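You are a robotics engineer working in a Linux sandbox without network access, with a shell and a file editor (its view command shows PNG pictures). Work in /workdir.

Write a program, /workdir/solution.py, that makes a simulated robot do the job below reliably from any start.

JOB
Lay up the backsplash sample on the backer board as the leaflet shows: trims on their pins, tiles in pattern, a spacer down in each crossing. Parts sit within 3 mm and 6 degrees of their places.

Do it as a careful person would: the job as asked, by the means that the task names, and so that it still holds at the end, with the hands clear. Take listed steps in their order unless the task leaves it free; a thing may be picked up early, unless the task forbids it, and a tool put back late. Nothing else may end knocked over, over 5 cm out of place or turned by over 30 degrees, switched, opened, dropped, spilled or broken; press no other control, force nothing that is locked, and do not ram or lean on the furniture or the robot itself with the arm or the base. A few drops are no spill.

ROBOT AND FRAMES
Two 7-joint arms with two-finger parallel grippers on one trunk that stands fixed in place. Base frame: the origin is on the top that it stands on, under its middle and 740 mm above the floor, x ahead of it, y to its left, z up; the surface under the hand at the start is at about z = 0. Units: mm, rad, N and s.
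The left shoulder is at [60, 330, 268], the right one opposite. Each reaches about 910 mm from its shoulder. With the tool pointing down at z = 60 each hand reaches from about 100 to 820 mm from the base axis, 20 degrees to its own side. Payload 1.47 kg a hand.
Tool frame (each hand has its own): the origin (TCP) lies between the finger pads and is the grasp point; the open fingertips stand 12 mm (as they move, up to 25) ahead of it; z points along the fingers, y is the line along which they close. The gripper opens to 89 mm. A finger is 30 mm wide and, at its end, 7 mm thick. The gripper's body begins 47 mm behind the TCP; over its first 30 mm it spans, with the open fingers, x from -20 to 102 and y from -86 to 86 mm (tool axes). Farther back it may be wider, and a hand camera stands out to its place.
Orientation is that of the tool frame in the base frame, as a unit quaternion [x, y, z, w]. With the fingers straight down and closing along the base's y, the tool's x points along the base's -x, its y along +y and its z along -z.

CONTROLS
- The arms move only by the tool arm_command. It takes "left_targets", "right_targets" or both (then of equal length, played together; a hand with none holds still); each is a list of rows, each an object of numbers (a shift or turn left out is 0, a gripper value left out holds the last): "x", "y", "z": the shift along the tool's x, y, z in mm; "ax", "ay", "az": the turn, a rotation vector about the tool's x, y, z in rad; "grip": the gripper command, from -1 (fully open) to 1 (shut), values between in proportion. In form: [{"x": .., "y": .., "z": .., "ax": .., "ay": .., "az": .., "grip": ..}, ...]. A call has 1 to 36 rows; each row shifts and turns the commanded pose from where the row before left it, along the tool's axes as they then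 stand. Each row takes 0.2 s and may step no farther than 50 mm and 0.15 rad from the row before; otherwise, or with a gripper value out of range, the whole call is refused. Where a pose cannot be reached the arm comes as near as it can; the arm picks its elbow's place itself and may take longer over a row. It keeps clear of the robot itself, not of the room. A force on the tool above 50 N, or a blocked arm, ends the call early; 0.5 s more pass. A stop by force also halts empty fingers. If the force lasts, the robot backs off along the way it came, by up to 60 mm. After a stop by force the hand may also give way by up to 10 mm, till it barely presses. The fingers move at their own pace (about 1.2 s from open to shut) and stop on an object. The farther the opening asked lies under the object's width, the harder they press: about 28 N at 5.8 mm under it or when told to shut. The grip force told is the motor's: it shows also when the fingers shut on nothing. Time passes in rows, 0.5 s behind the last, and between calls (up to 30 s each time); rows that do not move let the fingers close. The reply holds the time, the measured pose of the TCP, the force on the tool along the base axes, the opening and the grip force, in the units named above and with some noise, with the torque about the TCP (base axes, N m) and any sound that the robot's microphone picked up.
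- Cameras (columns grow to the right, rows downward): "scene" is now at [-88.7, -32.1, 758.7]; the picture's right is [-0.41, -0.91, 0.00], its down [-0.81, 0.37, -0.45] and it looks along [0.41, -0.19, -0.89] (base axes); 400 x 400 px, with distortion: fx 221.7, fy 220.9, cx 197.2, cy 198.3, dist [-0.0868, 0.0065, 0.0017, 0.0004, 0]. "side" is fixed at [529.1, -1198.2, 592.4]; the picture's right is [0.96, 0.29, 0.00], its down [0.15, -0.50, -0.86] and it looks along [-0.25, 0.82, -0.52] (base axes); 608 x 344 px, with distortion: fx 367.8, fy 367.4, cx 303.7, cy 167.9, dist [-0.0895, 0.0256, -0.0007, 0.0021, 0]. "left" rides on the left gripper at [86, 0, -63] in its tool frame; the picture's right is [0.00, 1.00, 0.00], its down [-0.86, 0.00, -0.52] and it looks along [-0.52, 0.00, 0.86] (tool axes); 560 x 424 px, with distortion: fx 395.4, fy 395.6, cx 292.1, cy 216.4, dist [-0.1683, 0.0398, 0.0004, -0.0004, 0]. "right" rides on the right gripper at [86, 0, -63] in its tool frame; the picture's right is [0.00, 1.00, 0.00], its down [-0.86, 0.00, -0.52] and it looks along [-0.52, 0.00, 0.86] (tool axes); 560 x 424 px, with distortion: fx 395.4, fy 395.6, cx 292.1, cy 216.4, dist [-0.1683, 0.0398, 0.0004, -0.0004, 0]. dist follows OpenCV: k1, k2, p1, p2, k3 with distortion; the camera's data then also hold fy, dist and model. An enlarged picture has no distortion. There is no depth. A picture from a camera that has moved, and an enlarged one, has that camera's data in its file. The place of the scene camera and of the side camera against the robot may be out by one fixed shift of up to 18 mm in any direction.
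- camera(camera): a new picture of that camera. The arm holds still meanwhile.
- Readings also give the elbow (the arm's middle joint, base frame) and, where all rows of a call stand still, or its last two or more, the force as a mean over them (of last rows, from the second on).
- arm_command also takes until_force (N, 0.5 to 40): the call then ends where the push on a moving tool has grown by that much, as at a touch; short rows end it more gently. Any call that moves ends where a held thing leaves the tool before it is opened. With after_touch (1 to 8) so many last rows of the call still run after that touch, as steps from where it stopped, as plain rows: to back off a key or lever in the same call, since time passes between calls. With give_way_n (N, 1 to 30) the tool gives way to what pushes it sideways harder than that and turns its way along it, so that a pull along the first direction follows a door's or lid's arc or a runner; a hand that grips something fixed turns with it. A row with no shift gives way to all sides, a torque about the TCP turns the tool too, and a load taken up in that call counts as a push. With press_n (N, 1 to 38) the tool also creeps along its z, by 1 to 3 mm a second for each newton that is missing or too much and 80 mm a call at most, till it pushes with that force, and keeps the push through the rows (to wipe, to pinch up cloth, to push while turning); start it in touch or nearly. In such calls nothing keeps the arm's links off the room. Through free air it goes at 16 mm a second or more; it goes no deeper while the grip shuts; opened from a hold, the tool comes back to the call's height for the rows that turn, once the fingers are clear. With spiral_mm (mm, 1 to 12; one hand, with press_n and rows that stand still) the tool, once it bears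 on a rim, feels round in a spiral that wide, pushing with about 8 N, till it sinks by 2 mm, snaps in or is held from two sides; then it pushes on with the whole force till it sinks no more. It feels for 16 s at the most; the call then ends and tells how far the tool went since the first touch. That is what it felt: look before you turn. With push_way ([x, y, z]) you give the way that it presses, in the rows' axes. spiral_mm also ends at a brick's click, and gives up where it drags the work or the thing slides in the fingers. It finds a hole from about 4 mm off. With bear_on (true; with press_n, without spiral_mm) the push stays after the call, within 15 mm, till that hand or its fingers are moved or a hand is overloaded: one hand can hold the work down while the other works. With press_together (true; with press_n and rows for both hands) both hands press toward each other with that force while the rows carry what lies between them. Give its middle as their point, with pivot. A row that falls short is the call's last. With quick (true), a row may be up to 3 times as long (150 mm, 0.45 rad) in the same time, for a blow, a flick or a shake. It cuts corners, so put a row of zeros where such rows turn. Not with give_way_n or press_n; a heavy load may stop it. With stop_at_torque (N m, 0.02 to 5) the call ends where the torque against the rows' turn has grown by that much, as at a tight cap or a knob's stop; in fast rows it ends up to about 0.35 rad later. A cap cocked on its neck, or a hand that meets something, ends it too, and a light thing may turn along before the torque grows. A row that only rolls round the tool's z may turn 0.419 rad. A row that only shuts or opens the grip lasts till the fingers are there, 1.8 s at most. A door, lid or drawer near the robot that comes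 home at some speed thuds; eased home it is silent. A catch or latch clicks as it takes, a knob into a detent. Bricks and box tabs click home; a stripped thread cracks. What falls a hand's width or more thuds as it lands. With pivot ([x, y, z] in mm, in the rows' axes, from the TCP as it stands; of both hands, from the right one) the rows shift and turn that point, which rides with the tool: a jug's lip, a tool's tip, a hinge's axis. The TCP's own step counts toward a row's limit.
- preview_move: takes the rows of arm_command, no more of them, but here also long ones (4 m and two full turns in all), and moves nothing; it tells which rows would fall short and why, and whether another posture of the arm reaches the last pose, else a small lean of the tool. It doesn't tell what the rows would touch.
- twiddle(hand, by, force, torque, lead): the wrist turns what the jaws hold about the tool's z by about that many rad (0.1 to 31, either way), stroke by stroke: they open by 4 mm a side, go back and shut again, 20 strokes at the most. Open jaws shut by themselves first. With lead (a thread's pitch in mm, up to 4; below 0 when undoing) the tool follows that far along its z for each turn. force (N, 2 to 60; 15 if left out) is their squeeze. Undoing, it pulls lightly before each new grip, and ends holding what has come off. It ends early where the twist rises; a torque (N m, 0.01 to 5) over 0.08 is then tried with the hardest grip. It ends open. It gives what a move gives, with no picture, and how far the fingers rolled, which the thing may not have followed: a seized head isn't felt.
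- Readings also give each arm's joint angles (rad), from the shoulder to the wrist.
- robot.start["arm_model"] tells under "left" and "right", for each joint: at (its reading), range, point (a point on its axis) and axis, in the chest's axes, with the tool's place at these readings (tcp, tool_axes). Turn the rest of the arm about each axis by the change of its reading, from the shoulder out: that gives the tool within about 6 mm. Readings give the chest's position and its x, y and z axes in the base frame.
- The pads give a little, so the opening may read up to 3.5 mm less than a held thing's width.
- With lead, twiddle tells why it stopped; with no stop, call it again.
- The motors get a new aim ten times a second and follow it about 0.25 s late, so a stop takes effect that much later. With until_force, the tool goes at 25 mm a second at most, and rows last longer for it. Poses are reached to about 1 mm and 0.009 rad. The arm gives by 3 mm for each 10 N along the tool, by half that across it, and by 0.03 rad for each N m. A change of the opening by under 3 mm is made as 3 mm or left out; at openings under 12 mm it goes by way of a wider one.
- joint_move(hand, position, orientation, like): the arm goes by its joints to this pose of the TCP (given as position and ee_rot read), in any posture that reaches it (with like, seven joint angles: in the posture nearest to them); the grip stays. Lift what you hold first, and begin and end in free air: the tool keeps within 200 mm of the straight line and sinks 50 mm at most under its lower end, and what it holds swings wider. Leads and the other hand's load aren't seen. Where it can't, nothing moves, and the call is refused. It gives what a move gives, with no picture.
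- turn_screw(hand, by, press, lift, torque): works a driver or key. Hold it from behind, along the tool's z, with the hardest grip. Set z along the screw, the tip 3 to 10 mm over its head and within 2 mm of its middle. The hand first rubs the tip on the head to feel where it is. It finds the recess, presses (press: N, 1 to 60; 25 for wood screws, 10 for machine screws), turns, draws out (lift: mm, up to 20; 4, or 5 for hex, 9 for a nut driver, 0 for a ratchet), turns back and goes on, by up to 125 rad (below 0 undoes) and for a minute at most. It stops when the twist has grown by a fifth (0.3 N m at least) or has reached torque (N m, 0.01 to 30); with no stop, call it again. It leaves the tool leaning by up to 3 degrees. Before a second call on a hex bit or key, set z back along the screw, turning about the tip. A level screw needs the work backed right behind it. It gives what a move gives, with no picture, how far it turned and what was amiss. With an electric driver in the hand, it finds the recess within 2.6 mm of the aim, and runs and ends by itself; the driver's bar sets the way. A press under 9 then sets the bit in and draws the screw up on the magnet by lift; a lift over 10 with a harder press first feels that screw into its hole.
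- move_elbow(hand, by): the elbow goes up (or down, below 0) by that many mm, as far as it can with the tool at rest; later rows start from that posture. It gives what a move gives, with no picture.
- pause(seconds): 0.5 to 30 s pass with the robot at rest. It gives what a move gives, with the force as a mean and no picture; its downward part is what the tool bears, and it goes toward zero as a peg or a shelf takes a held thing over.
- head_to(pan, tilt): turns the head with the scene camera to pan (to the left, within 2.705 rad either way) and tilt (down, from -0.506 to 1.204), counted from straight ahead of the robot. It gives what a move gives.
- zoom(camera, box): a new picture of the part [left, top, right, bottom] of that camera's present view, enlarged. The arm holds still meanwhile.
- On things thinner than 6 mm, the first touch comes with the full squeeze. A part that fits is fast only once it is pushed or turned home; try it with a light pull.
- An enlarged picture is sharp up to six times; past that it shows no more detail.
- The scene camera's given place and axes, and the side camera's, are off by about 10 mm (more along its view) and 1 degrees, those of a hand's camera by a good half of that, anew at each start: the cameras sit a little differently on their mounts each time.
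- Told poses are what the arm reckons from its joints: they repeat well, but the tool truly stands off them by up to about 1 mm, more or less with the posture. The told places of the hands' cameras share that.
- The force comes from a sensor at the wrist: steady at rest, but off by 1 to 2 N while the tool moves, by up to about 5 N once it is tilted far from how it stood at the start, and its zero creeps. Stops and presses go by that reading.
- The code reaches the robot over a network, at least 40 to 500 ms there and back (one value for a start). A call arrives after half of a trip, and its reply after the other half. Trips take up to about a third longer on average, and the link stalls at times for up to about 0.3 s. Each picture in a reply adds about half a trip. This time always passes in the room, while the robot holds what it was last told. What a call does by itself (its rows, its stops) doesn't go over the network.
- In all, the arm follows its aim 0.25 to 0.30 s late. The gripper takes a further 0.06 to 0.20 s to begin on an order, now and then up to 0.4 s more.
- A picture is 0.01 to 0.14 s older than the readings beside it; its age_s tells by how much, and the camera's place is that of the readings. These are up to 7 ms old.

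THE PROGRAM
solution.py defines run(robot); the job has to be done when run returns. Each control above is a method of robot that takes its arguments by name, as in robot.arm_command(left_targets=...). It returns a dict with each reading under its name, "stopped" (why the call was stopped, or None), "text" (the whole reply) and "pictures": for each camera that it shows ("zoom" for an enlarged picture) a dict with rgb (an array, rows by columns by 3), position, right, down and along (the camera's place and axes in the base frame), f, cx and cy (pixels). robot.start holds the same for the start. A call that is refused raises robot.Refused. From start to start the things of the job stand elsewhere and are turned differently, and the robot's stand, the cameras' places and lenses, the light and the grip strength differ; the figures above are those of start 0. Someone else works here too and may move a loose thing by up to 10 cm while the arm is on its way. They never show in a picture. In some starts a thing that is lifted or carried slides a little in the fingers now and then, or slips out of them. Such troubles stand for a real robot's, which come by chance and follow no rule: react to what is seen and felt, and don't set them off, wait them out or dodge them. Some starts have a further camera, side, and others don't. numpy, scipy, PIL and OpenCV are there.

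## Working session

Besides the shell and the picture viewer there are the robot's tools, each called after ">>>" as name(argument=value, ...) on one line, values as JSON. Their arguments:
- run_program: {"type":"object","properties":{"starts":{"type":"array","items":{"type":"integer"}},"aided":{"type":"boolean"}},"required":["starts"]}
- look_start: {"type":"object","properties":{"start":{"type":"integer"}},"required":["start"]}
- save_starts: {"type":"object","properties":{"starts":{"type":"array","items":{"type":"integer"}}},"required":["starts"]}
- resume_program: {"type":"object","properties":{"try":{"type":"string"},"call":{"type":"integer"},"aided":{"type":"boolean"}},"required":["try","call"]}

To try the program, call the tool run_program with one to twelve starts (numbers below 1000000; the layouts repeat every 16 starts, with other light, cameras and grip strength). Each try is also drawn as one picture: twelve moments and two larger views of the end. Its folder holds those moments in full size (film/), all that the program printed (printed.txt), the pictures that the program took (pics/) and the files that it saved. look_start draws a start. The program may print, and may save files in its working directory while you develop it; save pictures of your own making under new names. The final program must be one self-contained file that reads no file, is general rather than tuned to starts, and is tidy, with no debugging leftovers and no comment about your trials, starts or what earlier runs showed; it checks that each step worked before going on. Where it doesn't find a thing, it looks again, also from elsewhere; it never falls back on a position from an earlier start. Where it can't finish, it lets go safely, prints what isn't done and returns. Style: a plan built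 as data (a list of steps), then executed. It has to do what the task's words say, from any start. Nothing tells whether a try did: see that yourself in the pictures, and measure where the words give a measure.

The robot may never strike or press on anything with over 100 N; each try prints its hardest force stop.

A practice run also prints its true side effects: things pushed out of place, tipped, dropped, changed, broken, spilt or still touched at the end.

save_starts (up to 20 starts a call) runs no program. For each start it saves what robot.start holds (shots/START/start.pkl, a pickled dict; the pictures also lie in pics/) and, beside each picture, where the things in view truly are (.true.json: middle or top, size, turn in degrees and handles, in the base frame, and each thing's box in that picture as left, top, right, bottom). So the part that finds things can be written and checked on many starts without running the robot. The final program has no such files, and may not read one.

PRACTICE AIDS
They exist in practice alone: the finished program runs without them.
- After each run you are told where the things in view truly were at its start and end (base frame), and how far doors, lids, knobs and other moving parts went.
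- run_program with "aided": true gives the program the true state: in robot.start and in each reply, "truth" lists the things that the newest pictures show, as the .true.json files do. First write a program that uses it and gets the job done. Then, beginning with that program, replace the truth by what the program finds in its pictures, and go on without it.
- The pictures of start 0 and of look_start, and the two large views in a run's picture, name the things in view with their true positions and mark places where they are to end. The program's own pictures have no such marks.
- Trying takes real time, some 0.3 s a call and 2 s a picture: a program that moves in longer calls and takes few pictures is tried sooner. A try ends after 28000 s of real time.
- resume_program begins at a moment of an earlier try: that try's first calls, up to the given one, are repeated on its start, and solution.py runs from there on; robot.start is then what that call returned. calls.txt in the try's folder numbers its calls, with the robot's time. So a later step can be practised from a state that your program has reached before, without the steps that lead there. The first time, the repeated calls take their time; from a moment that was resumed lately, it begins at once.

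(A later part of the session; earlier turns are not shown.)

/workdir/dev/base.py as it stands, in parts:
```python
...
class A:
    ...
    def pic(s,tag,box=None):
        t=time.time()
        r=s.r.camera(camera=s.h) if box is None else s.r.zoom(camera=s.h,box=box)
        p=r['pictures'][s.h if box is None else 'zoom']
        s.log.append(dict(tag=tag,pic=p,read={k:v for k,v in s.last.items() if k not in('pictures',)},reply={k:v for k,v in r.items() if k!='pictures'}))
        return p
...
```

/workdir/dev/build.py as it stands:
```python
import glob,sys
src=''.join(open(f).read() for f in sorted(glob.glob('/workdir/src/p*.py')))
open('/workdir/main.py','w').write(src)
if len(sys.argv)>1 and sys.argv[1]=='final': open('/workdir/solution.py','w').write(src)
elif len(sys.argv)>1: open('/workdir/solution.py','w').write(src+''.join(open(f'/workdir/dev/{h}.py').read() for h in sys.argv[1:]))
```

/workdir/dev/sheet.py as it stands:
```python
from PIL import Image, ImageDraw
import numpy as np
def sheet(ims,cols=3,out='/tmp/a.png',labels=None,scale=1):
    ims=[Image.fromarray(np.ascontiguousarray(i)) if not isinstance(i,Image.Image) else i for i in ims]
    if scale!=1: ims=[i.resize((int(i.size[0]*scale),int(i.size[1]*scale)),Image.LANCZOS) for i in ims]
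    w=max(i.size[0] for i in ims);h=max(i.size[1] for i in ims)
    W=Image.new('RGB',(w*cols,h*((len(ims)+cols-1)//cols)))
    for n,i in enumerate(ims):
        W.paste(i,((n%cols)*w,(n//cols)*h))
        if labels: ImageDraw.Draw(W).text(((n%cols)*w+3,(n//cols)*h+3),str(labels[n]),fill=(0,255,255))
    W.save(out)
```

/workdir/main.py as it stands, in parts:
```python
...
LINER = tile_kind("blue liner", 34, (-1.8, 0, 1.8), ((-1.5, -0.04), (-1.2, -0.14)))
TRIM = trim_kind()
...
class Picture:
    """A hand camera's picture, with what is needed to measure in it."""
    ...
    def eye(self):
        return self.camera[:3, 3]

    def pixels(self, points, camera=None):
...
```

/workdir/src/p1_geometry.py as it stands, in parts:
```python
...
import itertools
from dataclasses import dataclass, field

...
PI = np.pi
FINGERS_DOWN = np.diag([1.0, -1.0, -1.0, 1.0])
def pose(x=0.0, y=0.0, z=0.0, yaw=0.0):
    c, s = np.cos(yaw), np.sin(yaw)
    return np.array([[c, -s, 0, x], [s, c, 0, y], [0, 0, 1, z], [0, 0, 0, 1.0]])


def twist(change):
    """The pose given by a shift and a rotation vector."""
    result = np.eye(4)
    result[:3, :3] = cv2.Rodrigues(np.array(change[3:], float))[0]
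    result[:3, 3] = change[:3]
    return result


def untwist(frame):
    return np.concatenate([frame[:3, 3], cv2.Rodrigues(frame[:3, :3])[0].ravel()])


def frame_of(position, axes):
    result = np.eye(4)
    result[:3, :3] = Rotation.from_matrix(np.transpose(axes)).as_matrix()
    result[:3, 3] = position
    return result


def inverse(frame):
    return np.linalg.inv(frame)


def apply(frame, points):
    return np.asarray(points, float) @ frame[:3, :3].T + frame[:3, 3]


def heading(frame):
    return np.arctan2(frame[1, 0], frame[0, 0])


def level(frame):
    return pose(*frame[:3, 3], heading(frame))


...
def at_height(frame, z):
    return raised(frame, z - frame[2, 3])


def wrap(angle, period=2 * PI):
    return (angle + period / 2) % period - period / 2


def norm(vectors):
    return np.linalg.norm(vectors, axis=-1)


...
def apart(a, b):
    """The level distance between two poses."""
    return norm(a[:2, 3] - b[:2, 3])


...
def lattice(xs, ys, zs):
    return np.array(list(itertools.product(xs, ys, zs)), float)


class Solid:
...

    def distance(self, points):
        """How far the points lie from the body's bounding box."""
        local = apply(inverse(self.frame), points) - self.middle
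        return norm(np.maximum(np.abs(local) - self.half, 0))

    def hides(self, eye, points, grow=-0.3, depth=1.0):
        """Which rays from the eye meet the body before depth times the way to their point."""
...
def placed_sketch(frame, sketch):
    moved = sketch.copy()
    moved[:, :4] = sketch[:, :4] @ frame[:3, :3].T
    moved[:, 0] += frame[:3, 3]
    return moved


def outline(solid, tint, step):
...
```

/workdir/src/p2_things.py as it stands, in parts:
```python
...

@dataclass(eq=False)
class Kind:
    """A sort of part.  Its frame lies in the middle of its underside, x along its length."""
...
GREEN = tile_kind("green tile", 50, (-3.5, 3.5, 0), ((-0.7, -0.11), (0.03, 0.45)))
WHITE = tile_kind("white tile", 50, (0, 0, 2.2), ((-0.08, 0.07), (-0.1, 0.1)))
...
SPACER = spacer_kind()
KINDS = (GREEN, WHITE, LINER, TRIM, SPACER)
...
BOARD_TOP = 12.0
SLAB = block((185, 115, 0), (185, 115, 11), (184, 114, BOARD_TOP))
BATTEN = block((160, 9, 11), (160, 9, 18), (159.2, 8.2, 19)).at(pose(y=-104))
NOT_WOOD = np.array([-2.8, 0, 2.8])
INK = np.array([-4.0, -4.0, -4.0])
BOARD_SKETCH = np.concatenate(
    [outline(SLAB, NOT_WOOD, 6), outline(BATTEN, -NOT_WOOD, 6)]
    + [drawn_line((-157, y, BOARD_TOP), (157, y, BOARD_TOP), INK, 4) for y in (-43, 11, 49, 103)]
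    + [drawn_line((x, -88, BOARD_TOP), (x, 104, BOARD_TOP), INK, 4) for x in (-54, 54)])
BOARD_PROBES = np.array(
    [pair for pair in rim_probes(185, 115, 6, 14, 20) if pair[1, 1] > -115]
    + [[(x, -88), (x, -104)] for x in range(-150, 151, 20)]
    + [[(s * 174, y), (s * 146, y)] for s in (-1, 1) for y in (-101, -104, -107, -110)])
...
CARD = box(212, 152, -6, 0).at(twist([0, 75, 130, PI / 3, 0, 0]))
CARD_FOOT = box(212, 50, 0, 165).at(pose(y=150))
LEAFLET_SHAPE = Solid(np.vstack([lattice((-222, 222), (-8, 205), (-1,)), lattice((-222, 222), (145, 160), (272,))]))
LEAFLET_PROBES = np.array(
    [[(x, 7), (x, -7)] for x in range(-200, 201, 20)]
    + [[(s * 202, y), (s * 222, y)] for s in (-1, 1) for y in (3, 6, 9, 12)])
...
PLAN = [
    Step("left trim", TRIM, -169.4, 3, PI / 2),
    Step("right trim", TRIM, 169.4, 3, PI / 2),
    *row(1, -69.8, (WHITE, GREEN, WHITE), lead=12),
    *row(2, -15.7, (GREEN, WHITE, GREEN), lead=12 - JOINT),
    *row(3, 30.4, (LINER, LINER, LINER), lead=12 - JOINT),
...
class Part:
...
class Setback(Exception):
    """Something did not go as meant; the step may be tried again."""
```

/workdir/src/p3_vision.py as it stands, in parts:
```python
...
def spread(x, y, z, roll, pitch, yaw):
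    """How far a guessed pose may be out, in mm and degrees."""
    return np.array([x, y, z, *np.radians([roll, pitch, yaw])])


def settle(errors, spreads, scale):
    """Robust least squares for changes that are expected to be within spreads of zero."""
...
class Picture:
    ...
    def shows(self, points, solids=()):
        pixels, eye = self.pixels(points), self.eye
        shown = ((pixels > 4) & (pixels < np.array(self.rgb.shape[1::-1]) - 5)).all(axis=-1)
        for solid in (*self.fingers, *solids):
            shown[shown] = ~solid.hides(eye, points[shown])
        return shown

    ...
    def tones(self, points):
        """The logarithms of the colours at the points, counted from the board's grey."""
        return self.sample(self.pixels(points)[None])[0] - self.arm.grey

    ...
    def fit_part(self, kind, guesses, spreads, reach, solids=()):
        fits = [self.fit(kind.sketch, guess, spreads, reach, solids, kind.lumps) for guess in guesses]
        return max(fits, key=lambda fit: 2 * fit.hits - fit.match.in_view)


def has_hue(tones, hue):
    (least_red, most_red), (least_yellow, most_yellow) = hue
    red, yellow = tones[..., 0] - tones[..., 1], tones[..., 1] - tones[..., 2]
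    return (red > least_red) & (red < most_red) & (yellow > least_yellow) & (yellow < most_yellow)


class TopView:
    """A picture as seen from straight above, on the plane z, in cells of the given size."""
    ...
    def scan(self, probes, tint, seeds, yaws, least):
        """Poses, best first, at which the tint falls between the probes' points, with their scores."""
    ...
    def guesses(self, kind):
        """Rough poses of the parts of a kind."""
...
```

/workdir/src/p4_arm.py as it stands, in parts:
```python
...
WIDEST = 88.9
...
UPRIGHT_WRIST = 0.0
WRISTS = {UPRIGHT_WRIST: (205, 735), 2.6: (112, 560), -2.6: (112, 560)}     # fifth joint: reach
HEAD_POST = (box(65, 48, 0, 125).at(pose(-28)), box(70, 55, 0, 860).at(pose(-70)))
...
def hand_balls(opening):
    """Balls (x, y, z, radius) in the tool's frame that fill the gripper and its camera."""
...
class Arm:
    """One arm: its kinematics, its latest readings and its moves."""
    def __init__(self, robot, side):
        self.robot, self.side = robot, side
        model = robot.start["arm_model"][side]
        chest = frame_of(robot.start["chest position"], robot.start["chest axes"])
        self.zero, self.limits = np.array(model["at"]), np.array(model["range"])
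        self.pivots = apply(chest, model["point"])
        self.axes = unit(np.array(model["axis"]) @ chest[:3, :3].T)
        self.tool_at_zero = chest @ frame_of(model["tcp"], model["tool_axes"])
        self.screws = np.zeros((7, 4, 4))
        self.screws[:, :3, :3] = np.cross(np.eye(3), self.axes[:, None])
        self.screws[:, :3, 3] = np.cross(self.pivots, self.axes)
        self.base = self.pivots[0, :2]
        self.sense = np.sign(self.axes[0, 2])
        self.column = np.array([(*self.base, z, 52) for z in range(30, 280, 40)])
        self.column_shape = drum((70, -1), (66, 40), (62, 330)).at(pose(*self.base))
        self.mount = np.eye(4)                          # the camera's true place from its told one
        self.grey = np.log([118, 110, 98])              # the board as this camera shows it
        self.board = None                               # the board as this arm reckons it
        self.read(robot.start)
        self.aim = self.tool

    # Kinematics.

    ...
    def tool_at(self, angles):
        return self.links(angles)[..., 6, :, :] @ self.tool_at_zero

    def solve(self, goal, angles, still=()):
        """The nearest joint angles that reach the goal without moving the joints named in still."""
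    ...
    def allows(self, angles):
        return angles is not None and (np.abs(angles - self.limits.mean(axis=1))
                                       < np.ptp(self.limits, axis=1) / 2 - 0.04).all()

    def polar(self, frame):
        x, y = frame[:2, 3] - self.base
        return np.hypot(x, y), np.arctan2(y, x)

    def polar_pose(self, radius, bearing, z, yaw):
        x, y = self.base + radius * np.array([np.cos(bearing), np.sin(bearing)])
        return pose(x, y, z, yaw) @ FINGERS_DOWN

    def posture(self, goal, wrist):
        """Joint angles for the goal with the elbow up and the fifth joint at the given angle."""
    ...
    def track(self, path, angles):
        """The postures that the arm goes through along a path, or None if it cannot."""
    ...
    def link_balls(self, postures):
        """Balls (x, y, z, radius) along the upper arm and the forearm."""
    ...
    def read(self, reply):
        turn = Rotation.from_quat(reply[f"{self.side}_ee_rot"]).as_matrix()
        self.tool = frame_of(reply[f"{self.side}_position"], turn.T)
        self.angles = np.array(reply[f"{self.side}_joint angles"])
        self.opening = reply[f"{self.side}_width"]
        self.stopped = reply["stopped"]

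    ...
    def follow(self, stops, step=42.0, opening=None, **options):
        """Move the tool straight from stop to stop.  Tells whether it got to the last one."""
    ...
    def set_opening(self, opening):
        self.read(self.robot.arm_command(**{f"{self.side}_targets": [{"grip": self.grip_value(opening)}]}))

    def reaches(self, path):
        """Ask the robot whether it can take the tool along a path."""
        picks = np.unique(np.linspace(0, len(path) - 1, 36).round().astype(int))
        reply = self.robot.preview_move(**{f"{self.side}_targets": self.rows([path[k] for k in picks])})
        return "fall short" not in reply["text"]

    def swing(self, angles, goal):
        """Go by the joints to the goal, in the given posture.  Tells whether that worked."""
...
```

```bash
cd /workdir/src && python3 - <<'E'
import re
s=open('p1_geometry.py').read()
s=s.replace('''    def distance(self, points):''','''    def grown(self, by):
        larger = copy.copy(self)
        larger.planes, larger.half = self.planes - (0, 0, 0, by), self.half + by
        return larger

    def distance(self, points):''')
open('p1_geometry.py','w').write(s)
s=open('p2_things.py').read()
s=s.replace('''BOARD_SKETCH = np.concatenate(
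    [outline(SLAB, NOT_WOOD, 6), outline(BATTEN, -NOT_WOOD, 6)]
''','''BOARD_SKETCH = np.concatenate(
    [[mark for mark in outline(SLAB, NOT_WOOD, 5) if mark[0, 1] > -110 or abs(mark[0, 0]) > 165],
     [mark for mark in outline(BATTEN, -NOT_WOOD, 6) if mark[0, 1] > -97 or abs(mark[0, 0]) > 159]]
''')
open('p2_things.py','w').write(s)
s=open('p4_arm.py').read()
s=s.replace("< np.ptp(self.limits, axis=1) / 2 - 0.04).all()","< np.ptp(self.limits, axis=1) / 2 - 0.025).all()")
s=s.replace("WRISTS = {UPRIGHT_WRIST: (205, 735), 2.6: (112, 560), -2.6: (112, 560)}     # fifth joint: reach",
"FLIPPED_WRISTS = (2.8, -2.8)        # angles of the fifth joint with which the hand gets close to its base")
open('p4_arm.py','w').write(s)
E
cat > p5_mover.py <<'E'
# ------------------------------------------------------------------------------ motion planning

SAFE_HEIGHT = 350.0         # of the TCP; above anything that stands on the bench
LOOK_HEIGHT = 100.0
CARRY_HEIGHT = 45.0         # of a carried part's underside


@dataclass
class Route:
    """One of the ways to do a manoeuvre: tool poses to pass, and what the hand does on them."""
    stops: list
    opening: float
    cost: float = 0.0
    arm: Arm = None             # None leaves the choice free
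    part: Part = None           # the part that the fingers may touch
    hold: np.ndarray = None     # the tool in the part's frame, if it is carried after the second stop
    turn: float = 0.0           # which of the part's like turns it is set down in
    legs: list = field(default_factory=list)

    def balls(self, stop):
        """The hand and its load on the way to a stop."""
        if self.hold is None or stop < 3:
            return hand_balls(self.opening)
        half = self.part.kind.body.half
        spans = [np.linspace(-h + 7, h - 7, int(h / 8) + 1) for h in half[:2]]
        centres = apply(inverse(self.hold), lattice(*spans, (10,)))
        return np.vstack([hand_balls(self.part.kind.width), np.c_[centres, np.full(len(centres), 10)]])


class Mover:
    """Moves one arm at a time clear of the bench's things, with the other one parked."""

    def __init__(self, robot):
        self.arms = [Arm(robot, side) for side in ("left", "right")]
        self.active = None
        self.tall = list(HEAD_POST)
        self.floor = SAFE_HEIGHT - 60       # the hands stay above this till the leaflet is found

    def low_things(self, but=None):
        return []

    def other(self, arm):
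        return self.arms[1 - self.arms.index(arm)]

    def hand_slack(self, arm, tools, balls, spare):
        """The room that the hand has left at each pose: to tall things, and to low ones."""
        centres = np.einsum("nij,bj->nbi", tools[:, :3, :3], balls[:, :3]) + tools[:, None, :3, 3]
        radii = balls[:, 3]
        tall = [solid.distance(centres) - 6 for solid in self.tall]
        for column in (arm.column, self.other(arm).column):
            tall.append((norm(centres[:, :, None] - column[:, :3]) - column[:, 3]).min(axis=2))
        low = [centres[..., 2] - self.floor]
        if (centres[..., 2] - radii).min() < 50:
            low += [solid.distance(centres) for solid in self.low_things(spare)]
        return (np.min(tall, axis=0) - radii).min(axis=1), (np.min(low, axis=0) - radii).min(axis=1)

    def slack(self, arm, postures, balls, spare=None):
        """The room that the whole arm has left in each posture."""
        tall, low = self.hand_slack(arm, arm.tool_at(postures), balls, spare)
        links = arm.link_balls(postures)
        room = [solid.distance(links[..., :3]) - 10 for solid in self.tall] + [links[..., 2] - 110]
        tall = np.minimum(tall, (np.min(room, axis=0) - links[..., 3]).min(axis=1))
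        other = self.other(arm)
        hand = hand_balls(other.opening)
        fixed = np.vstack([other.link_balls(other.angles), np.c_[apply(other.tool, hand[:, :3]), hand[:, 3]]])
        tools = arm.tool_at(postures)
        centres = np.einsum("nij,bj->nbi", tools[:, :3, :3], balls[:, :3]) + tools[:, None, :3, 3]
        for moving, radii in ((links[..., :3], links[0, :, 3]), (centres, balls[:, 3])):
            gaps = norm(moving[:, :, None] - fixed[:, :3]) - fixed[:, 3] - radii[:, None]
            tall = np.minimum(tall, gaps.min(axis=(1, 2)))
        return tall, low

    def swings_clear(self, arm, start, end):
        postures = np.linspace(start, end, int(np.abs(end - start).max() / 0.05) + 2)
        tall, low = self.slack(arm, postures, hand_balls(arm.opening))
        places = arm.tool_at(postures)[:, :3, 3]
        from_ends = np.minimum(norm(places - places[0]), norm(places - places[-1]))
        margin = np.minimum(from_ends / 4, 25) + min(tall[0], low[0], 0) - 0.1
        sunk = min(places[0, 2], places[-1, 2]) - places[:, 2].min()
        return (np.minimum(tall, low) >= margin).all() and sunk < 45

    def travel(self, arm, angles, goal):
        """Take the empty hand to the goal by the joints, by way of higher places where need be."""
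        def higher(posture):
            tool = arm.tool_at(posture)
            radius, bearing = arm.polar(tool)
            upright = pose(*tool[:3, 3], heading(tool)) @ FINGERS_DOWN
            drawn_in = arm.polar_pose(np.clip(radius, 280, 450), bearing, 260, heading(tool))
            ways = [arm.solve(at_height(upright, max(tool[2, 3], 210)), posture, still=(4,)),
                    arm.solve(drawn_in, posture, still=(4,)),
                    arm.posture(at_height(upright, SAFE_HEIGHT + 20), UPRIGHT_WRIST),
                    arm.posture(arm.polar_pose(330, bearing, SAFE_HEIGHT + 30, bearing), UPRIGHT_WRIST)]
            return [way for way in ways if arm.allows(way)]

        nodes = [arm.angles, *higher(arm.angles), *higher(angles)[::-1], angles]
        chains = {0: [arm.angles]}
        for end in (len(nodes) - 1, *range(1, len(nodes))):
            for start in sorted(chains, key=lambda k: len(chains[k])):
                if len(nodes) - 1 not in chains and self.swings_clear(arm, nodes[start], nodes[end]):
                    chains[end] = chains[start] + [nodes[end]]
                    break
        chain = chains.get(len(nodes) - 1)
        if chain is None:
            return False
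        postures = []
        for start, end in zip(chain, chain[1:]):
            pieces = int(abs(end[0] - start[0]) / 1.3) + 1
            postures += list(np.linspace(start, end, pieces + 1)[1:])
        return all(arm.swing(posture, arm.tool_at(posture)) for posture in postures[:-1]) and arm.swing(angles, goal)

    def withdraw(self, arm, height=LOOK_HEIGHT):
        if arm.aim[2, 3] < height - 5:
            arm.follow([at_height(arm.aim, height)])

    def park(self, arm):
        self.withdraw(arm)
        for bearing in np.sign(arm.base[1]) * np.radians((100, 80, 120)):
            goal = arm.polar_pose(290, bearing, SAFE_HEIGHT, bearing)
            if self.travel(arm, arm.posture(goal, UPRIGHT_WRIST), goal):
                return True
        return False

    def trace(self, arm, angles, route, from_here):
        """Go through a route in thought.  Gives its legs as lists of poses, or None."""
        legs = []
        for stop, (start, end) in enumerate(zip([arm.aim, *route.stops], route.stops)):
            if stop == 0 and not from_here:
                paths = [[end]]
            else:
                paths = arm.paths(start, end, angles)
            for path in paths:
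                postures = arm.track(path, angles)
                if postures is not None and np.min(self.slack(arm, postures, route.balls(stop), route.part)) >= 0:
                    break
            else:
                return None
            legs.append(path)
            angles = postures[-1]
        return legs

    def candidates(self, routes):
        """Routes with an arm and a wrist (None: as it stands), the most comfortable first."""
        ranked = []
        for route in routes:
            lean = max(-stop[2, 2] < 0.98 for stop in route.stops)
            for arm in [route.arm] if route.arm else self.arms:
                radii, bearings = np.transpose([arm.polar(stop) for stop in route.stops])
                if radii.min() < 110 or radii.max() > (900 if lean else 728) or np.abs(bearings).max() > 2.9:
                    continue
                cost = route.cost + 2 * (arm is not self.active) + max(radii.max() - 640, 0) / 50
                cramped = max(260 - radii.min(), 0) / 25
                first = route.stops[0]
                if (arm is self.active and apart(first, arm.aim) < 130 and abs((first - arm.aim)[2, 3]) < 130
                        and abs(wrap(heading(first) - heading(arm.aim))) < 0.8):
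                    ranked.append((cost - 1.5 + min(cramped, 1), route, arm, None))
                if radii.min() > 195:
                    twisted = np.abs(wrap(bearings - [heading(stop) for stop in route.stops])).max()
                    ranked.append((cost + cramped + max(twisted - 2.4, 0), route, arm, UPRIGHT_WRIST))
                if radii.max() < 570 and first[2, 3] < 260:
                    ranked += [(cost + 4, route, arm, wrist) for wrist in FLIPPED_WRISTS]
        return [entry[1:] for entry in sorted(ranked, key=lambda entry: entry[0])]

    def ways(self, routes):
        """The routes that can be done, each with its arm and first posture, best first."""
        fitting = {}
        for route, arm, wrist in self.candidates(routes):
            if id(route) not in fitting:
                fitting[id(route)] = all(
                    np.min(self.hand_slack(arm, stop[None], route.balls(k), route.part)) >= 0
                    for k, stop in enumerate(route.stops))
            if not fitting[id(route)]:
                continue
            angles = arm.angles if wrist is None else arm.posture(route.stops[0], wrist)
            legs = angles is not None and self.trace(arm, angles, route, wrist is None)
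            if legs:
                yield replace(route, arm=arm, legs=legs), None if wrist is None else angles

    def possible(self, routes):
        with self.idle_arms_parked():
            return next(self.ways(routes), None) is not None

    def enter(self, routes):
        """Bring a hand to the first stop of the best route.  Gives that route, or None."""
        for route, angles in itertools.islice(self.ways(routes), 8):
            arm = route.arm
            if self.active not in (None, arm) and not self.park(self.active):
                raise Setback("an arm cannot be parked")
            self.active = arm
            if angles is None:
                arrived = arm.follow(route.legs[0], opening=route.opening)
            else:
                self.withdraw(arm, min(LOOK_HEIGHT, route.stops[0][2, 3]))
                if abs(arm.opening - route.opening) > 4:
                    arm.set_opening(route.opening)
                arrived = self.travel(arm, angles, route.stops[0])
            if arrived and (len(route.legs) == 1 or arm.reaches(sum(route.legs[1:], []))):
                return route
        return None


E
python3 - <<'E'
s=open('/workdir/src/p5_mover.py').read()
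s=s.replace('''    def possible(self, routes):
        with self.idle_arms_parked():
            return next(self.ways(routes), None) is not None
''','''    def possible(self, routes):
        return next(self.ways(routes), None) is not None
''')
# the other arm counts as parked while a route is planned
s=s.replace('''    def slack(self, arm, postures, balls, spare=None):
        """The room that the whole arm has left in each posture."""
        tall, low = self.hand_slack(arm, arm.tool_at(postures), balls, spare)
        links = arm.link_balls(postures)
        room = [solid.distance(links[..., :3]) - 10 for solid in self.tall] + [links[..., 2] - 110]
        tall = np.minimum(tall, (np.min(room, axis=0) - links[..., 3]).min(axis=1))
        other = self.other(arm)
        hand = hand_balls(other.opening)
        fixed = np.vstack([other.link_balls(other.angles), np.c_[apply(other.tool, hand[:, :3]), hand[:, 3]]])
        tools = arm.tool_at(postures)
        centres = np.einsum("nij,bj->nbi", tools[:, :3, :3], balls[:, :3]) + tools[:, None, :3, 3]
        for moving, radii in ((links[..., :3], links[0, :, 3]), (centres, balls[:, 3])):
            gaps = norm(moving[:, :, None] - fixed[:, :3]) - fixed[:, 3] - radii[:, None]
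            tall = np.minimum(tall, gaps.min(axis=(1, 2)))
        return tall, low
''','''    def slack(self, arm, postures, balls, spare=None):
        """The room that the whole arm has left in each posture, with the other arm at its rest."""
        hand, links = carried_along(arm.tool_at(postures), balls), arm.link_balls(postures)
        tall, low = self.hand_slack(hand, spare)
        room = [solid.distance(links[..., :3]) - 10 for solid in self.tall] + [links[..., 2] - 110]
        other = self.other(arm)
        resting = np.vstack([other.link_balls(other.rest),
                             carried_along(other.tool_at(other.rest), hand_balls(WIDEST))])
        return np.min([tall, (np.min(room, axis=0) - links[..., 3]).min(axis=1),
                       gap(links, resting), gap(hand, resting)], axis=0), low
''')
s=s.replace('''    def hand_slack(self, arm, tools, balls, spare):
        """The room that the hand has left at each pose: to tall things, and to low ones."""
        centres = np.einsum("nij,bj->nbi", tools[:, :3, :3], balls[:, :3]) + tools[:, None, :3, 3]
        radii = balls[:, 3]
        tall = [solid.distance(centres) - 6 for solid in self.tall]
        for column in (arm.column, self.other(arm).column):
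            tall.append((norm(centres[:, :, None] - column[:, :3]) - column[:, 3]).min(axis=2))
        low = [centres[..., 2] - self.floor]
        if (centres[..., 2] - radii).min() < 50:
            low += [solid.distance(centres) for solid in self.low_things(spare)]
        return (np.min(tall, axis=0) - radii).min(axis=1), (np.min(low, axis=0) - radii).min(axis=1)
''','''    def hand_slack(self, hand, spare):
        """The room that the hand's balls have left at each pose: to tall things, and to low ones."""
        centres, radii = hand[..., :3], hand[..., 3]
        tall = [(solid.distance(centres) - radii).min(axis=1) - 6 for solid in self.tall]
        tall += [gap(hand, arm.column) for arm in self.arms]
        low = [centres[..., 2] - self.floor]
        if (centres[..., 2] - radii).min() < 50:
            low += [solid.distance(centres) for solid in self.low_things(spare)]
        return np.min(tall, axis=0), (np.min(low, axis=0) - radii).min(axis=1)
''')
s=s.replace("np.min(self.hand_slack(arm, stop[None], route.balls(k), route.part)) >= 0","np.min(self.hand_slack(carried_along(stop[None], route.balls(k)), route.part)) >= 0")
s=s.replace('''@dataclass
class Route:''','''def carried_along(frames, balls):
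    """Where balls that ride with a frame are for each of its poses."""
    centres = np.einsum("...ij,bj->...bi", frames[..., :3, :3], balls[:, :3]) + frames[..., None, :3, 3]
    return np.concatenate([centres, np.broadcast_to(balls[:, 3:], (*centres.shape[:-1], 1))], axis=-1)


def gap(moving, fixed):
    """The least gap between two sets of balls, for each pose of the moving set."""
    return (norm(moving[:, :, None, :3] - fixed[:, :3]) - moving[..., 3:] - fixed[:, 3]).min(axis=(1, 2))


@dataclass
class Route:''')
s=s.replace('''            if self.travel(arm, arm.posture(goal, UPRIGHT_WRIST), goal):
                return True''','''            if self.travel(arm, arm.posture(goal, UPRIGHT_WRIST), goal):
                arm.rest = arm.angles
                return True''')
open('/workdir/src/p5_mover.py','w').write(s)
s=open('/workdir/src/p4_arm.py').read()
s=s.replace('''        self.aim = self.tool

    # Kinematics.''','''        self.aim = self.tool                            # the commanded pose, which rows go on from
        self.rest = self.angles                         # its posture while the other arm works

    # Kinematics.''')
open('/workdir/src/p4_arm.py','w').write(s)
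s=open('/workdir/src/p1_geometry.py').read()
s=s.replace("import dataclass, field","import dataclass, field, replace")
open('/workdir/src/p1_geometry.py','w').write(s)
E
cat > p6_bench.py <<'E'
# ---------------------------------------------------------------------------- knowing the bench

SURVEY_HEIGHT = 290.0
ON_TABLE = spread(8, 8, 0.5, 0.2, 0.2, 8)


class Bench(Mover):
    """Finds the board, the leaflet and the loose parts, and keeps track of them."""

    def __init__(self, robot):
        super().__init__(robot)
        self.board = None
        self.leaflet = None
        self.loose = []
        self.laid = {}              # step: its part's pose in the board's frame
        self.viewpoints = []
        self.cells = None           # points all over the bench round the board
        self.is_table = None        # at which of them the table's wood has been seen

    def low_things(self, but=None):
        solids = [part.solid for part in self.loose if part is not but]
        return solids + self.board_solids(self.board) if self.board is not None else solids

    def board_solids(self, board, but=None):
        laid = [step.kind.body.at(board @ at) for step, at in self.laid.items() if step is not but]
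        return [SLAB.at(board), BATTEN.at(board), *laid]

    def screens(self):
        """The tall things that stand in the way of a view."""
        solids = [*HEAD_POST, *(arm.column_shape for arm in self.arms)]
        return solids if self.leaflet is None else [*solids, LEAFLET_SHAPE.at(self.leaflet)]

    # Choosing views.

    def look_at(self, points, height, weights=None, arm=None, yaw=None):
        """Take a picture, from a place not used before, that shows as many of the points as can be."""
        weights = np.ones(len(points)) if weights is None else weights
        points, weights = points[weights > 0], weights[weights > 0]
        yaws = np.arange(12) * PI / 6 if yaw is None else yaw + np.array([-0.6, -0.3, 0, 0.3, 0.6])
        lows, highs = points.min(axis=0) - 250, points.max(axis=0) + 250
        places = lattice(*(np.arange(lows[k], highs[k], height / 6 + 10) for k in (0, 1)), yaws)
        radii = [norm(places[:, :2] - each.base) for each in ([arm] if arm else self.arms)]
        places = places[np.any([(radius > 230) & (radius < 740 - height / 3.3) for radius in radii], axis=0)]
        for used_by, used in self.viewpoints:
            if arm in (None, used_by) and abs(used[2, 3] - height) < 40:
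                places = places[(norm(places[:, :2] - used[:2, 3]) > 70)
                                | (np.abs(wrap(places[:, 2] - heading(used))) > 0.7)]
        ahead = np.stack([np.cos(places[:, 2]), np.sin(places[:, 2])], axis=1)
        aside, eyes, drop = ahead[:, ::-1] * (-1, 1), places[:, :2] + 86 * ahead, height + 64
        back = ((eyes * ahead).sum(axis=1)[:, None] - ahead @ points[:, :2].T) / drop
        side = np.abs((eyes * aside).sum(axis=1)[:, None] - aside @ points[:, :2].T) / drop
        worth = np.clip(np.minimum(np.minimum(back * 10, (1 - back) * 6), (0.58 + 0.3 * back - side) * 6), 0, 1)
        routes = []
        for k in np.argsort(worth @ weights)[::-1][:250]:
            hidden = np.any([solid.hides((*eyes[k], drop), points) for solid in self.screens()], axis=0)
            tool = pose(*places[k, :2], height, places[k, 2]) @ FINGERS_DOWN
            routes.append(Route([tool], WIDEST, -(worth[k] * ~hidden) @ weights, arm))
        best = min((route.cost for route in routes), default=0)
        route = self.enter([replace(route, cost=-12 * route.cost / best) for route in routes if route.cost < 0])
        if route is None:
            return None
        self.viewpoints.append((route.arm, route.stops[0]))
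        return route.arm.picture()

    def sweep(self, points, height, weights=None, most=16):
        """Pictures from one place after another till all the points have been seen."""
        weights = np.ones(len(points)) if weights is None else weights.copy()
        for _ in range(most):
            picture = self.look_at(points, height, weights) if weights.max() > 0.05 else None
            if picture is None:
                return
            yield picture
            shown = [picture.shows(points + shift, self.screens()) & (norm(points - picture.eye) < 1.5 * picture.eye[2])
                     for shift in lattice((-25, 25), (-25, 25), (0,))]
            weights *= np.where(np.all(shown, axis=0), 0, np.where(np.any(shown, axis=0), 0.3, 0.93))

    # The board.

    def spot_board(self, picture):
        """The board's rough pose in a picture and how sure that is."""
        view = TopView(picture, BOARD_TOP, 5, self.screens())
        grey = has_hue(view.tones, ((-0.14, 0.11), (-0.14, 0.13))) & view.valid
        seeds = cv2.blur((grey | ~view.valid).astype(np.float32), (31, 31)) > (0.0 if self.laid else 0.8)
        seeds &= cv2.blur(grey.astype(np.float32), (61, 61)) > 0.1
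        found = view.scan(BOARD_PROBES, NOT_WOOD, seeds, np.arange(0, 2 * PI, 0.05), 0.45)
        return found[0] if found else (None, 0)

    def board_points(self, board):
        return apply(board, lattice(np.linspace(-215, 215, 11), np.linspace(-145, 145, 7), (BOARD_TOP,)))

    def find_board(self):
        front = lattice(np.arange(100, 701, 50), np.arange(-600, 601, 50), (0,))
        weights = np.exp(-(norm(front - (330, 0, 0)) / 500) ** 2)
        for picture in itertools.chain(self.sweep(front, SAFE_HEIGHT, weights), self.sweep(front, SAFE_HEIGHT)):
            board, sureness = self.spot_board(picture)
            for _ in range(2):
                if board is not None and sureness < 0.8:
                    picture = self.look_at(self.board_points(board), SAFE_HEIGHT)
                    board, sureness = self.spot_board(picture) if picture else (None, 0)
            if sureness > 0.72:
                self.board = board
                return
        raise Setback("the board was not found")

    def fit_board(self, picture, guess, spreads, reach, step=None, covers=()):
        """Fit the board with the parts laid on it, apart from that of the given step."""
        sketches, covers = [BOARD_SKETCH], [*covers, *(part.solid for part in self.loose)]
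        for solid in self.board_solids(np.eye(4))[2:]:
            sketches[0] = sketches[0][solid.distance(sketches[0][:, 0]) > 4.5]
        sketches += [placed_sketch(at, laid.kind.sketch) for laid, at in self.laid.items()
                     if laid is not step and laid.kind is not SPACER]
        solids = [*self.screens(), *self.board_solids(guess), *(solid.grown(3) for solid in covers)]
        return picture.fit(np.concatenate(sketches), guess, spreads, reach, solids, pivot=picture.tool)

    def calibrate(self, arm, views):
        """Work out from pictures of the board how the hand's camera sits, and where the board is."""
        def errors(change):
            board = self.board @ pose(change[6], change[7], 0, change[8])
            return np.concatenate([picture.errors(match, board, picture.told @ twist(change[:6]))
                                   for picture, match in views])

        spreads = np.concatenate([spread(5, 5, 8, 0.8, 0.8, 0.8), (15, 15, 0.05)])
        change = settle(errors, spreads, 20)
        for scale in (4, 2):
            change += settle(lambda more: errors(change + more), spreads, scale)
        arm.mount, arm.board = twist(change[:6]), self.board @ pose(change[6], change[7], 0, change[8])

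    def learn_camera(self, arm, views, height, yaws):
        """Add views of the board to an arm's calibration.  Gives their pictures."""
        pictures = []
        for yaw in yaws:
            picture = self.look_at(self.board_points(self.board), height, arm=arm, yaw=yaw)
            if picture is None:
                continue
            pictures.append(picture)
            guess = self.board if arm.board is None else arm.board
            loose = spread(8, 8, 6, 0.8, 0.8, 1.5) / (1 if len(views) < 2 else 2)
            fit = self.fit_board(picture, guess, loose, 16 if len(views) < 2 else 8)
            if fit.hits < 40 or fit.support < 0.35:
                continue
            face = apply(fit.at, lattice(np.linspace(-170, 170, 25), np.linspace(-80, 100, 13), (BOARD_TOP,)))
            face = face[picture.shows(face, self.screens())]
            if not views and len(face):
                arm.grey = arm.grey + np.median(picture.tones(face), axis=0)
            views.append((picture, fit.match))
            self.calibrate(arm, views)
        return pictures

    def register(self, picture, step=None, covers=()):
        """The board's pose as this very picture shows it."""
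        fit = self.fit_board(picture, picture.arm.board, spread(1, 1, 0.7, 0.2, 0.2, 0.3), 2.5, step, covers)
        if fit.support < 0.4 and fit.match.in_view > 25:
            raise Setback("the board is not where it was")
        return fit.at

    # The leaflet.

    def find_leaflet(self, pictures):
        """Find the card's lower edge behind the board; from then on the hands may go low."""
        behind = apply(self.board, lattice(np.arange(-340, 341, 40), (170, 210, 250), (0,)))
        best, best_score = None, 0
        for picture in itertools.chain(pictures, self.sweep(behind, SAFE_HEIGHT), self.sweep(behind, SAFE_HEIGHT)):
            view = TopView(picture, 3, 4, self.screens())
            local = apply(inverse(self.board), view.points)
            seeds = (np.abs(local[..., 0]) < 260) & (np.abs(local[..., 1] - 250) < 110)
            yaws = heading(self.board) + np.arange(-0.4, 0.41, 0.02)
            for at, score in view.scan(LEAFLET_PROBES, NOT_WOOD, seeds, yaws, best_score + 0.01 if best_score else 0.5)[:1]:
                best, best_score = at, score
            if best_score > 0.85:
                break
        if best is None:
            raise Setback("the leaflet was not found")
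        self.leaflet, self.floor = best, 0.5
        self.tall += [CARD.at(best), CARD_FOOT.at(best)]

    # The loose parts.

    def measure(self, picture, kind, guess, reach, solids):
        """Fit a loose part near a guess.  Gives its pose, or None if it is not there."""
        turns = np.arange(0, PI / 2, PI / 10) if kind is SPACER and picture.eye[2] < 220 else (0,)
        fit = picture.fit_part(kind, [guess @ pose(yaw=turn) for turn in turns], ON_TABLE, reach, solids)
        half = kind.body.half
        face = apply(fit.at, lattice(np.linspace(-0.85, 0.85, 9) * half[0], np.linspace(-0.5, 0.5, 3) * half[1],
                                     (kind.height - 14 * (kind is SPACER),)))
        face = face[picture.shows(face, solids)]
        if fit.hits < 18 or fit.support < 0.55 or len(face) < 12:
            return None
        if has_hue(picture.tones(face), kind.hue).mean() < (0.6 if kind is WHITE else 0.25):
            return None
        return level(at_height(fit.at, guess[2, 3]))

    def note(self, picture):
        """Bring the list of loose parts up to date with a picture."""
        screens = self.screens()
        solids = [*screens, *self.board_solids(self.board)]
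        view = TopView(picture, 10, 2.0, screens)
        local = apply(inverse(self.board), self.cells)
        self.is_table |= picture.shows(self.cells, solids) & has_hue(picture.tones(self.cells), WOOD_HUE)
        found = []
        for kind in KINDS:
            for guess in view.guesses(kind):
                x, y = apply(inverse(self.board), guess[:3, 3])[:2]
                if not (local[:, 0].min() < x < local[:, 0].max() and local[:, 1].min() < y < local[:, 1].max()):
                    continue
                if any(apart(guess, self.board @ at) < 18 for at in self.laid.values()):
                    continue
                at = self.measure(picture, kind, guess, 7, solids)
                if at is not None and all(apart(at, part.at) > 14 for part in found):
                    found.append(Part(kind, at, norm(at[:3, 3] - picture.eye)))
        for part in list(self.loose):
            fresh = [each for each in found if apart(each.at, part.at) < 20 and each.kind.width == part.kind.width]
            if fresh:
                self.merge(part, fresh[0])
                found.remove(fresh[0])
            elif self.in_plain_view(picture, part, solids):
                self.loose.remove(part)
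        self.loose += found

    @staticmethod
    def merge(part, fresh):
        closer = fresh.seen_from < 1.15 * part.seen_from
        if fresh.kind is GREEN or fresh.seen_from < 220:        # a glint can make green look white from afar
            part.kind = fresh.kind
        if closer or apart(fresh.at, part.at) > 5:
            turn = wrap(heading(fresh.at) - heading(part.at), part.kind.symmetry)
            part.at = pose(*fresh.at[:3, 3], heading(part.at) + turn)
            part.seen_from = fresh.seen_from

    @staticmethod
    def in_plain_view(picture, part, solids):
        x, y = part.kind.body.half[:2]
        points = apply(part.at, lattice(np.linspace(-x, x, 7), (-y, y), (part.kind.height,)))
        near = norm(part.at[:3, 3] - picture.eye) < max(1.1 * part.seen_from, 230)
        return near and picture.shows(points, solids).mean() > 0.8

    def lacking(self):
        needed = [step.kind for step in PLAN if step not in self.laid]
        have = [part.kind for part in self.loose]
        return [kind for kind in KINDS if have.count(kind) < needed.count(kind)]

    def search(self, near=None):
        """Look over the bench, first round a place if one is given, till no part is lacking."""
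        free = np.min([solid.distance(self.cells) for solid in (*self.screens(), SLAB.at(self.board))], axis=0) > 0
        weights = free * np.exp(-(norm(self.cells - self.board[:3, 3]) / 550) ** 2)
        sweeps = [self.sweep(self.cells, height, weights) for height in (SURVEY_HEIGHT, 0.7 * SURVEY_HEIGHT)]
        if near is not None:
            around = lattice(np.arange(-120, 121, 30), np.arange(-120, 121, 30), (0,))
            sweeps.insert(0, self.sweep(around[norm(around) < 125] + (*near[:2], 0), 200, most=3))
        pictures = itertools.chain(*sweeps)
        while self.lacking():
            picture = next(pictures, None)
            if picture is None:
                return
            self.note(picture)

    def survey(self):
        for arm in self.arms:
            arm.follow([at_height(arm.aim, SAFE_HEIGHT)])
        for arm in sorted(self.arms, key=lambda each: -abs(each.polar(each.tool)[1])):
            self.park(arm)
        self.find_board()
        self.cells = apply(self.board, lattice(np.arange(-600, 601, 40), np.arange(-440, 441, 40), (0,)))
        self.is_table = np.zeros(len(self.cells), bool)
        pictures = []
        for arm in sorted(self.arms, key=lambda each: each.polar(self.board)[0]):
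            views, outward = [], arm.polar(self.board)[1]
            pictures += self.learn_camera(arm, views, SAFE_HEIGHT, outward + np.array([-1.6, 1.6]))
            if self.leaflet is None:
                self.board = self.board if arm.board is None else arm.board
                self.find_leaflet(list(pictures))
            pictures += self.learn_camera(arm, views, 160, outward + np.array([2.4, 0.8, -0.8, -2.4]))
            if arm.board is None:
                raise Setback(f"the {arm.side} camera could not be calibrated")
        for picture in pictures:
            self.note(picture)
        self.search()


E
python3 - <<'E'
s=open('/workdir/src/p2_things.py').read()
s=s.replace("INK = np","WOOD_HUE = ((0.07, 0.26), (0.14, 0.36))\nINK = np")
open('/workdir/src/p2_things.py','w').write(s)
E
cat > /workdir/dev/hook.py <<'E'


# ---- development hooks (not part of the final program)
import pickle as _pickle, time as _time, traceback as _tb, functools as _ft
np.set_printoptions(precision=2, suppress=True, linewidth=220)
_LOG = open('log.txt', 'w', buffering=1)
_S = dict(t=0, n=0, job=None, calls=0)
def _log(*a):
    print(f"[{_S['t']:6.1f} c{_S['calls']}]", *a, file=_LOG)
def _p(T):
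    if T is None: return 'None'
    u = np.degrees(untwist(inverse(level(T)) @ T @ (FINGERS_DOWN if T[2, 2] < 0 else np.eye(4)))[3:5])
    return f"({T[0,3]:.1f},{T[1,3]:.1f},{T[2,3]:.1f} y{np.degrees(heading(T)):.1f}" + (f" tilt{u[0]:.1f},{u[1]:.1f})" if np.abs(u).max() > 0.45 else ")")
class _Robot:
    def __init__(s, r): s._r = r; s.start = r.start; s.Refused = r.Refused
    def __getattr__(s, name):
        f = getattr(s._r, name)
        def call(**kw):
            _S['calls'] += 1
            try: r = f(**kw)
            except s.Refused as e:
                _log('REFUSED', name, str(e)[:250]); raise
            _S['t'] = r.get('t', _S['t'])
            if name == 'preview_move':
                if 'fall short' in r['text']: _log('PREVIEW', r['text'][:400].replace('\n', ' '))
            elif name in ('camera', 'zoom'): _S['last'] = r
            else:
                h = kw.get('hand') or ('left' if 'left_targets' in kw else 'right')
                T = frame_of(r[h + '_position'], Rotation.from_quat(r[h + '_ee_rot']).as_matrix().T)
                extra = {k: v for k, v in kw.items() if k in ('until_force', 'press_n', 'spiral_mm')}
                if name == 'joint_move': extra = 'dq %.2f' % np.abs(np.array(kw['like']) - r[h + '_joint angles']).max()
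                snd = [l for l in r['text'].split('\n') if any(w in l.lower() for w in ('sound', 'thud', 'click', 'crack', 'heard'))]
                _log('   .', name[:5], h[0], len(kw.get(h + '_targets', [])), _p(T), 'w', r[h + '_width'], 'F', r[h + '_ft_force'], 'q', np.round(r[h + '_joint angles'], 2).tolist(), extra or '', ('STOP ' + str(r['stopped'])) if r['stopped'] else '', snd or '')
            return r
        return call
def _wrap(cls, name, show):
    f = getattr(cls, name)
    @_ft.wraps(f)
    def g(self, *a, **k):
        t = _time.process_time()
        r = f(self, *a, **k)
        try:
            m = show(self, r, *a, **k)
            if m is not None: _log(name, m, '[cpu %.2f]' % (_time.process_time() - t))
        except Exception as e: _log(name, 'logfail', repr(e))
        return r
    setattr(cls, name, g)
def _save_picture(arm, pic):
    _S['n'] += 1; pic.n = _S['n']; j = _S['job']
    shot = dict(_S['last']['pictures'][arm.side]); ok, png = cv2.imencode('.png', shot.pop('rgb'))
    state = dict(n=pic.n, t=_S['t'], side=arm.side, shot=shot, png=png, tool=arm.tool, opening=arm.opening, mount=arm.mount, grey=arm.grey, armboard=arm.board, angles=arm.angles,
                 board=j.board, leaflet=j.leaflet, loose=[(p.kind.name, p.at, p.seen_from) for p in j.loose], laid={s.name: a for s, a in j.laid.items()}, truth=_S['last'].get('truth'))
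    with open('pics.pkl', 'ab') as f: _pickle.dump(state, f)
    return f"#{pic.n} {arm.side}"
_wrap(Arm, 'picture', _save_picture)
_wrap(Bench, 'spot_board', lambda s, r, pic: f"#{pic.n} {_p(r[0])} {r[1]:.2f}")
_wrap(Bench, 'fit_board', lambda s, r, pic, guess, *a, **k: f"#{pic.n} hits {r.hits}/{r.match.in_view} d {untwist(inverse(pic.tool) @ r.at @ inverse(guess) @ pic.tool) * (1, 1, 1, 57.3, 57.3, 57.3)}")
_wrap(Bench, 'calibrate', lambda s, r, arm, views: f"{arm.side} {untwist(arm.mount) * (1, 1, 1, 57.3, 57.3, 57.3)} board {_p(arm.board)} res {[round(float(np.median(np.abs(p.errors(m, arm.board)))), 2) for p, m in views]}")
_wrap(Bench, 'find_leaflet', lambda s, r, pics: _p(inverse(s.board) @ s.leaflet))
_wrap(Bench, 'note', lambda s, r, pic: f"#{pic.n} " + ' '.join(f"{k.name[:5]}:{sum(p.kind is k for p in s.loose)}" for k in KINDS))
_wrap(Bench, 'survey', lambda s, r: '\n' + '\n'.join(f"        {p.kind.name} {_p(p.at)} from {p.seen_from:.0f}" for p in s.loose))
_wrap(Mover, 'enter', lambda s, r, routes: f"{len(routes)} routes -> " + (f"{r.arm.side} cost {r.cost:.1f} " + ' '.join(_p(t) for t in r.stops) if r else 'NONE'))
_wrap(Mover, 'travel', lambda s, r, arm, q, goal: None if r else f"FAILED {arm.side} {_p(goal)} {q}")
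_init = Bench.__init__
def _init2(self, robot):
    _S['job'] = self; _init(self, robot)
Bench.__init__ = _init2
_sb = Setback.__init__
def _sb2(self, *a):
    _sb(self, *a); _log('SETBACK', *a)
Setback.__init__ = _sb2
E
cat > /workdir/dev/only_survey.py <<'E'
def run(robot):
    b = Bench(_Robot(robot))
    try: b.survey()
    except Exception: _log(_tb.format_exc()); print(_tb.format_exc()[-600:])
    print(_S['t'], _S['n'], [k.name for k in b.lacking()], len(b.loose), 'cpu %.0f' % _time.process_time())
E
cd /workdir; python3 dev/build.py hook only_survey; python3 -c "import main"
```

```text
(no output)
```

```bash
cd /workdir; cat > dev/util.py <<'E'
import sys,pickle,time,json,glob; sys.path[:0]=['/workdir','/workdir/dev']
from main import *
import main
from sheet import sheet
np.set_printoptions(precision=2,suppress=True,linewidth=220)
def P(T):
    if T is None: return 'None'
    return f"({T[0,3]:.1f},{T[1,3]:.1f},{T[2,3]:.1f} y{np.degrees(heading(T)):.1f})"
class FakeRobot:
    def __init__(s,n): s.start=pickle.load(open(f'/workdir/shots/{n}/start.pkl','rb'))
def draw(pic,items,scale=1.0,base=None):
    im=cv2.resize(pic.rgb,None,fx=scale,fy=scale,interpolation=cv2.INTER_CUBIC) if base is None else base
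    for it,col in items:
        if isinstance(it,Solid):
            sk=outline(it,(0,0,0),2); f=np.einsum('nfk,nk->nf',sk[:,2:4],pic.eye-sk[:,0])>0
            px=pic.pixels(sk[f[:,0]!=f[:,1],0])
        elif isinstance(it,Fit):
            for p in it.match.pixels: cv2.circle(im,tuple(np.rint(((p+.5)*scale-.5)*4).astype(int)),3,(255,255,0),-1,cv2.LINE_AA,2)
            px=pic.pixels(apply(it.at,it.match.points))
        else: px=pic.pixels(it)
        for p in px: cv2.circle(im,tuple(np.rint(((p+.5)*scale-.5)*4).astype(int)),3,col,-1,cv2.LINE_AA,2)
    return im
def load(run):
    d=glob.glob(f'/workdir/runs/{run}*')[0] if not run.startswith('/') else run
    out=[]
    with open(d+'/pics.pkl','rb') as f:
        while True:
            try: out.append(pickle.load(f))
            except (EOFError,pickle.UnpicklingError): break
    return out
def restore(s,cls=None,calib=None):
    b=(cls or getattr(main,'Job',Bench))(FakeRobot(0))
    arm=b.arms[s['side']=='right']
    c=calib or s
    arm.tool,arm.opening,arm.mount,arm.grey,arm.board=s['tool'],s['opening'],c['mount'],c['grey'],c['armboard']
    arm.aim=arm.tool; arm.angles=s['angles']
    b.board,b.leaflet=c['board'],c['leaflet']
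    if b.leaflet is not None: b.tall+=[CARD.at(b.leaflet),CARD_FOOT.at(b.leaflet)]; b.floor=0.5
    if b.board is not None:
        b.cells=apply(b.board,lattice(np.arange(-600,601,40),np.arange(-440,441,40),(0,))); b.is_table=np.zeros(len(b.cells),bool)
    K={k.name:k for k in KINDS}; S={t.name:t for t in PLAN}
    b.loose=[Part(K[n],at,d) for n,at,d in s['loose']]; b.laid={S[n]:at for n,at in s['laid'].items()}
    pic=Picture(dict(s['shot'],rgb=cv2.imdecode(s['png'],1)),arm); pic.n=s['n']
    return b,pic
E
cat > /tmp/t1.py <<'E'
import sys; sys.path.insert(0,'/workdir/dev')
from util import *
ims=[];lab=[]
for n,h in [(0,'right'),(3,'right'),(5,'left'),(5,'right'),(9,'left'),(7,'left'),(7,'right'),(13,'left'),(4,'right')]:
    r=FakeRobot(n); b=Bench(r); arm=b.arms[h=='right']; pic=Picture(r.start['pictures'][h],arm)
    th=json.load(open(f'/workdir/shots/{n}/pics/000_scene.true.json'))['things'][0]
    t=time.time(); at,s=b.spot_board(pic); t1=time.time()-t
    b.board=pose(*th['centre'][:2],0,np.radians(th['yaw']))
    b.cells=apply(b.board,lattice(np.arange(-600,601,40),np.arange(-440,441,40),(0,))); b.is_table=np.zeros(len(b.cells),bool)
    t=time.time(); b.note(pic); t2=time.time()-t
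    print(n,h,P(at),round(s,2),P(b.board),'%.2f %.2f'%(t1,t2),[p.kind.name[:5] for p in b.loose])
    col={GREEN:(0,255,0),WHITE:(255,255,255),LINER:(0,255,255),TRIM:(255,0,255),SPACER:(0,0,255)}
    ims.append(draw(pic,[(p.solid,col[p.kind]) for p in b.loose]+[(f,(255,0,0)) for f in pic.fingers]+[(s,(255,128,0)) for s in b.screens()]+([(SLAB.at(at),(255,255,0))] if at is not None else []))); lab.append(f'{n}{h}')
sheet(ims,3,'/tmp/a.png',lab)
E
python3 /tmp/t1.py
```

```text
0 right None 0 (301.0,-274.0,0.0 y-91.0) 0.22 0.43 ['white', 'white', 'blue ', 'blue ', 'trim', 'trim', 'space', 'space']
3 right (306.4,-179.8,0.0 y-90.7) 0.47 (312.0,-190.0,0.0 y-90.0) 0.27 0.69 ['blue ', 'blue ', 'blue ', 'trim', 'space', 'space', 'space', 'space', 'space']
5 left (419.1,-3.7,0.0 y-179.5) 0.55 (422.0,-7.0,0.0 y-179.0) 0.08 0.26 ['green', 'white', 'white', 'white', 'white']
5 right (419.4,-17.2,0.0 y-179.5) 0.53 (422.0,-7.0,0.0 y-179.0) 0.30 0.61 ['green', 'green', 'green', 'green', 'space', 'space', 'space', 'space']
9 left None 0 (312.0,-290.0,0.0 y-90.0) 0.14 0.45 ['green', 'green', 'white', 'space', 'space', 'space']
7 left None 0 (280.0,-385.0,0.0 y-88.0) 0.12 0.35 ['green', 'green', 'white', 'space']
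7 right None 0 (280.0,-385.0,0.0 y-88.0) 0.20 0.54 ['blue ', 'blue ', 'space', 'space', 'space', 'space', 'space']
13 left None 0 (312.0,-290.0,0.0 y-90.0) 0.16 0.42 ['green', 'green', 'green', 'space', 'space', 'space']
4 right None 0 (312.0,-290.0,0.0 y-90.0) 0.06 0.29 ['blue ', 'blue ', 'blue ', 'trim', 'trim', 'space', 'space', 'space']
```

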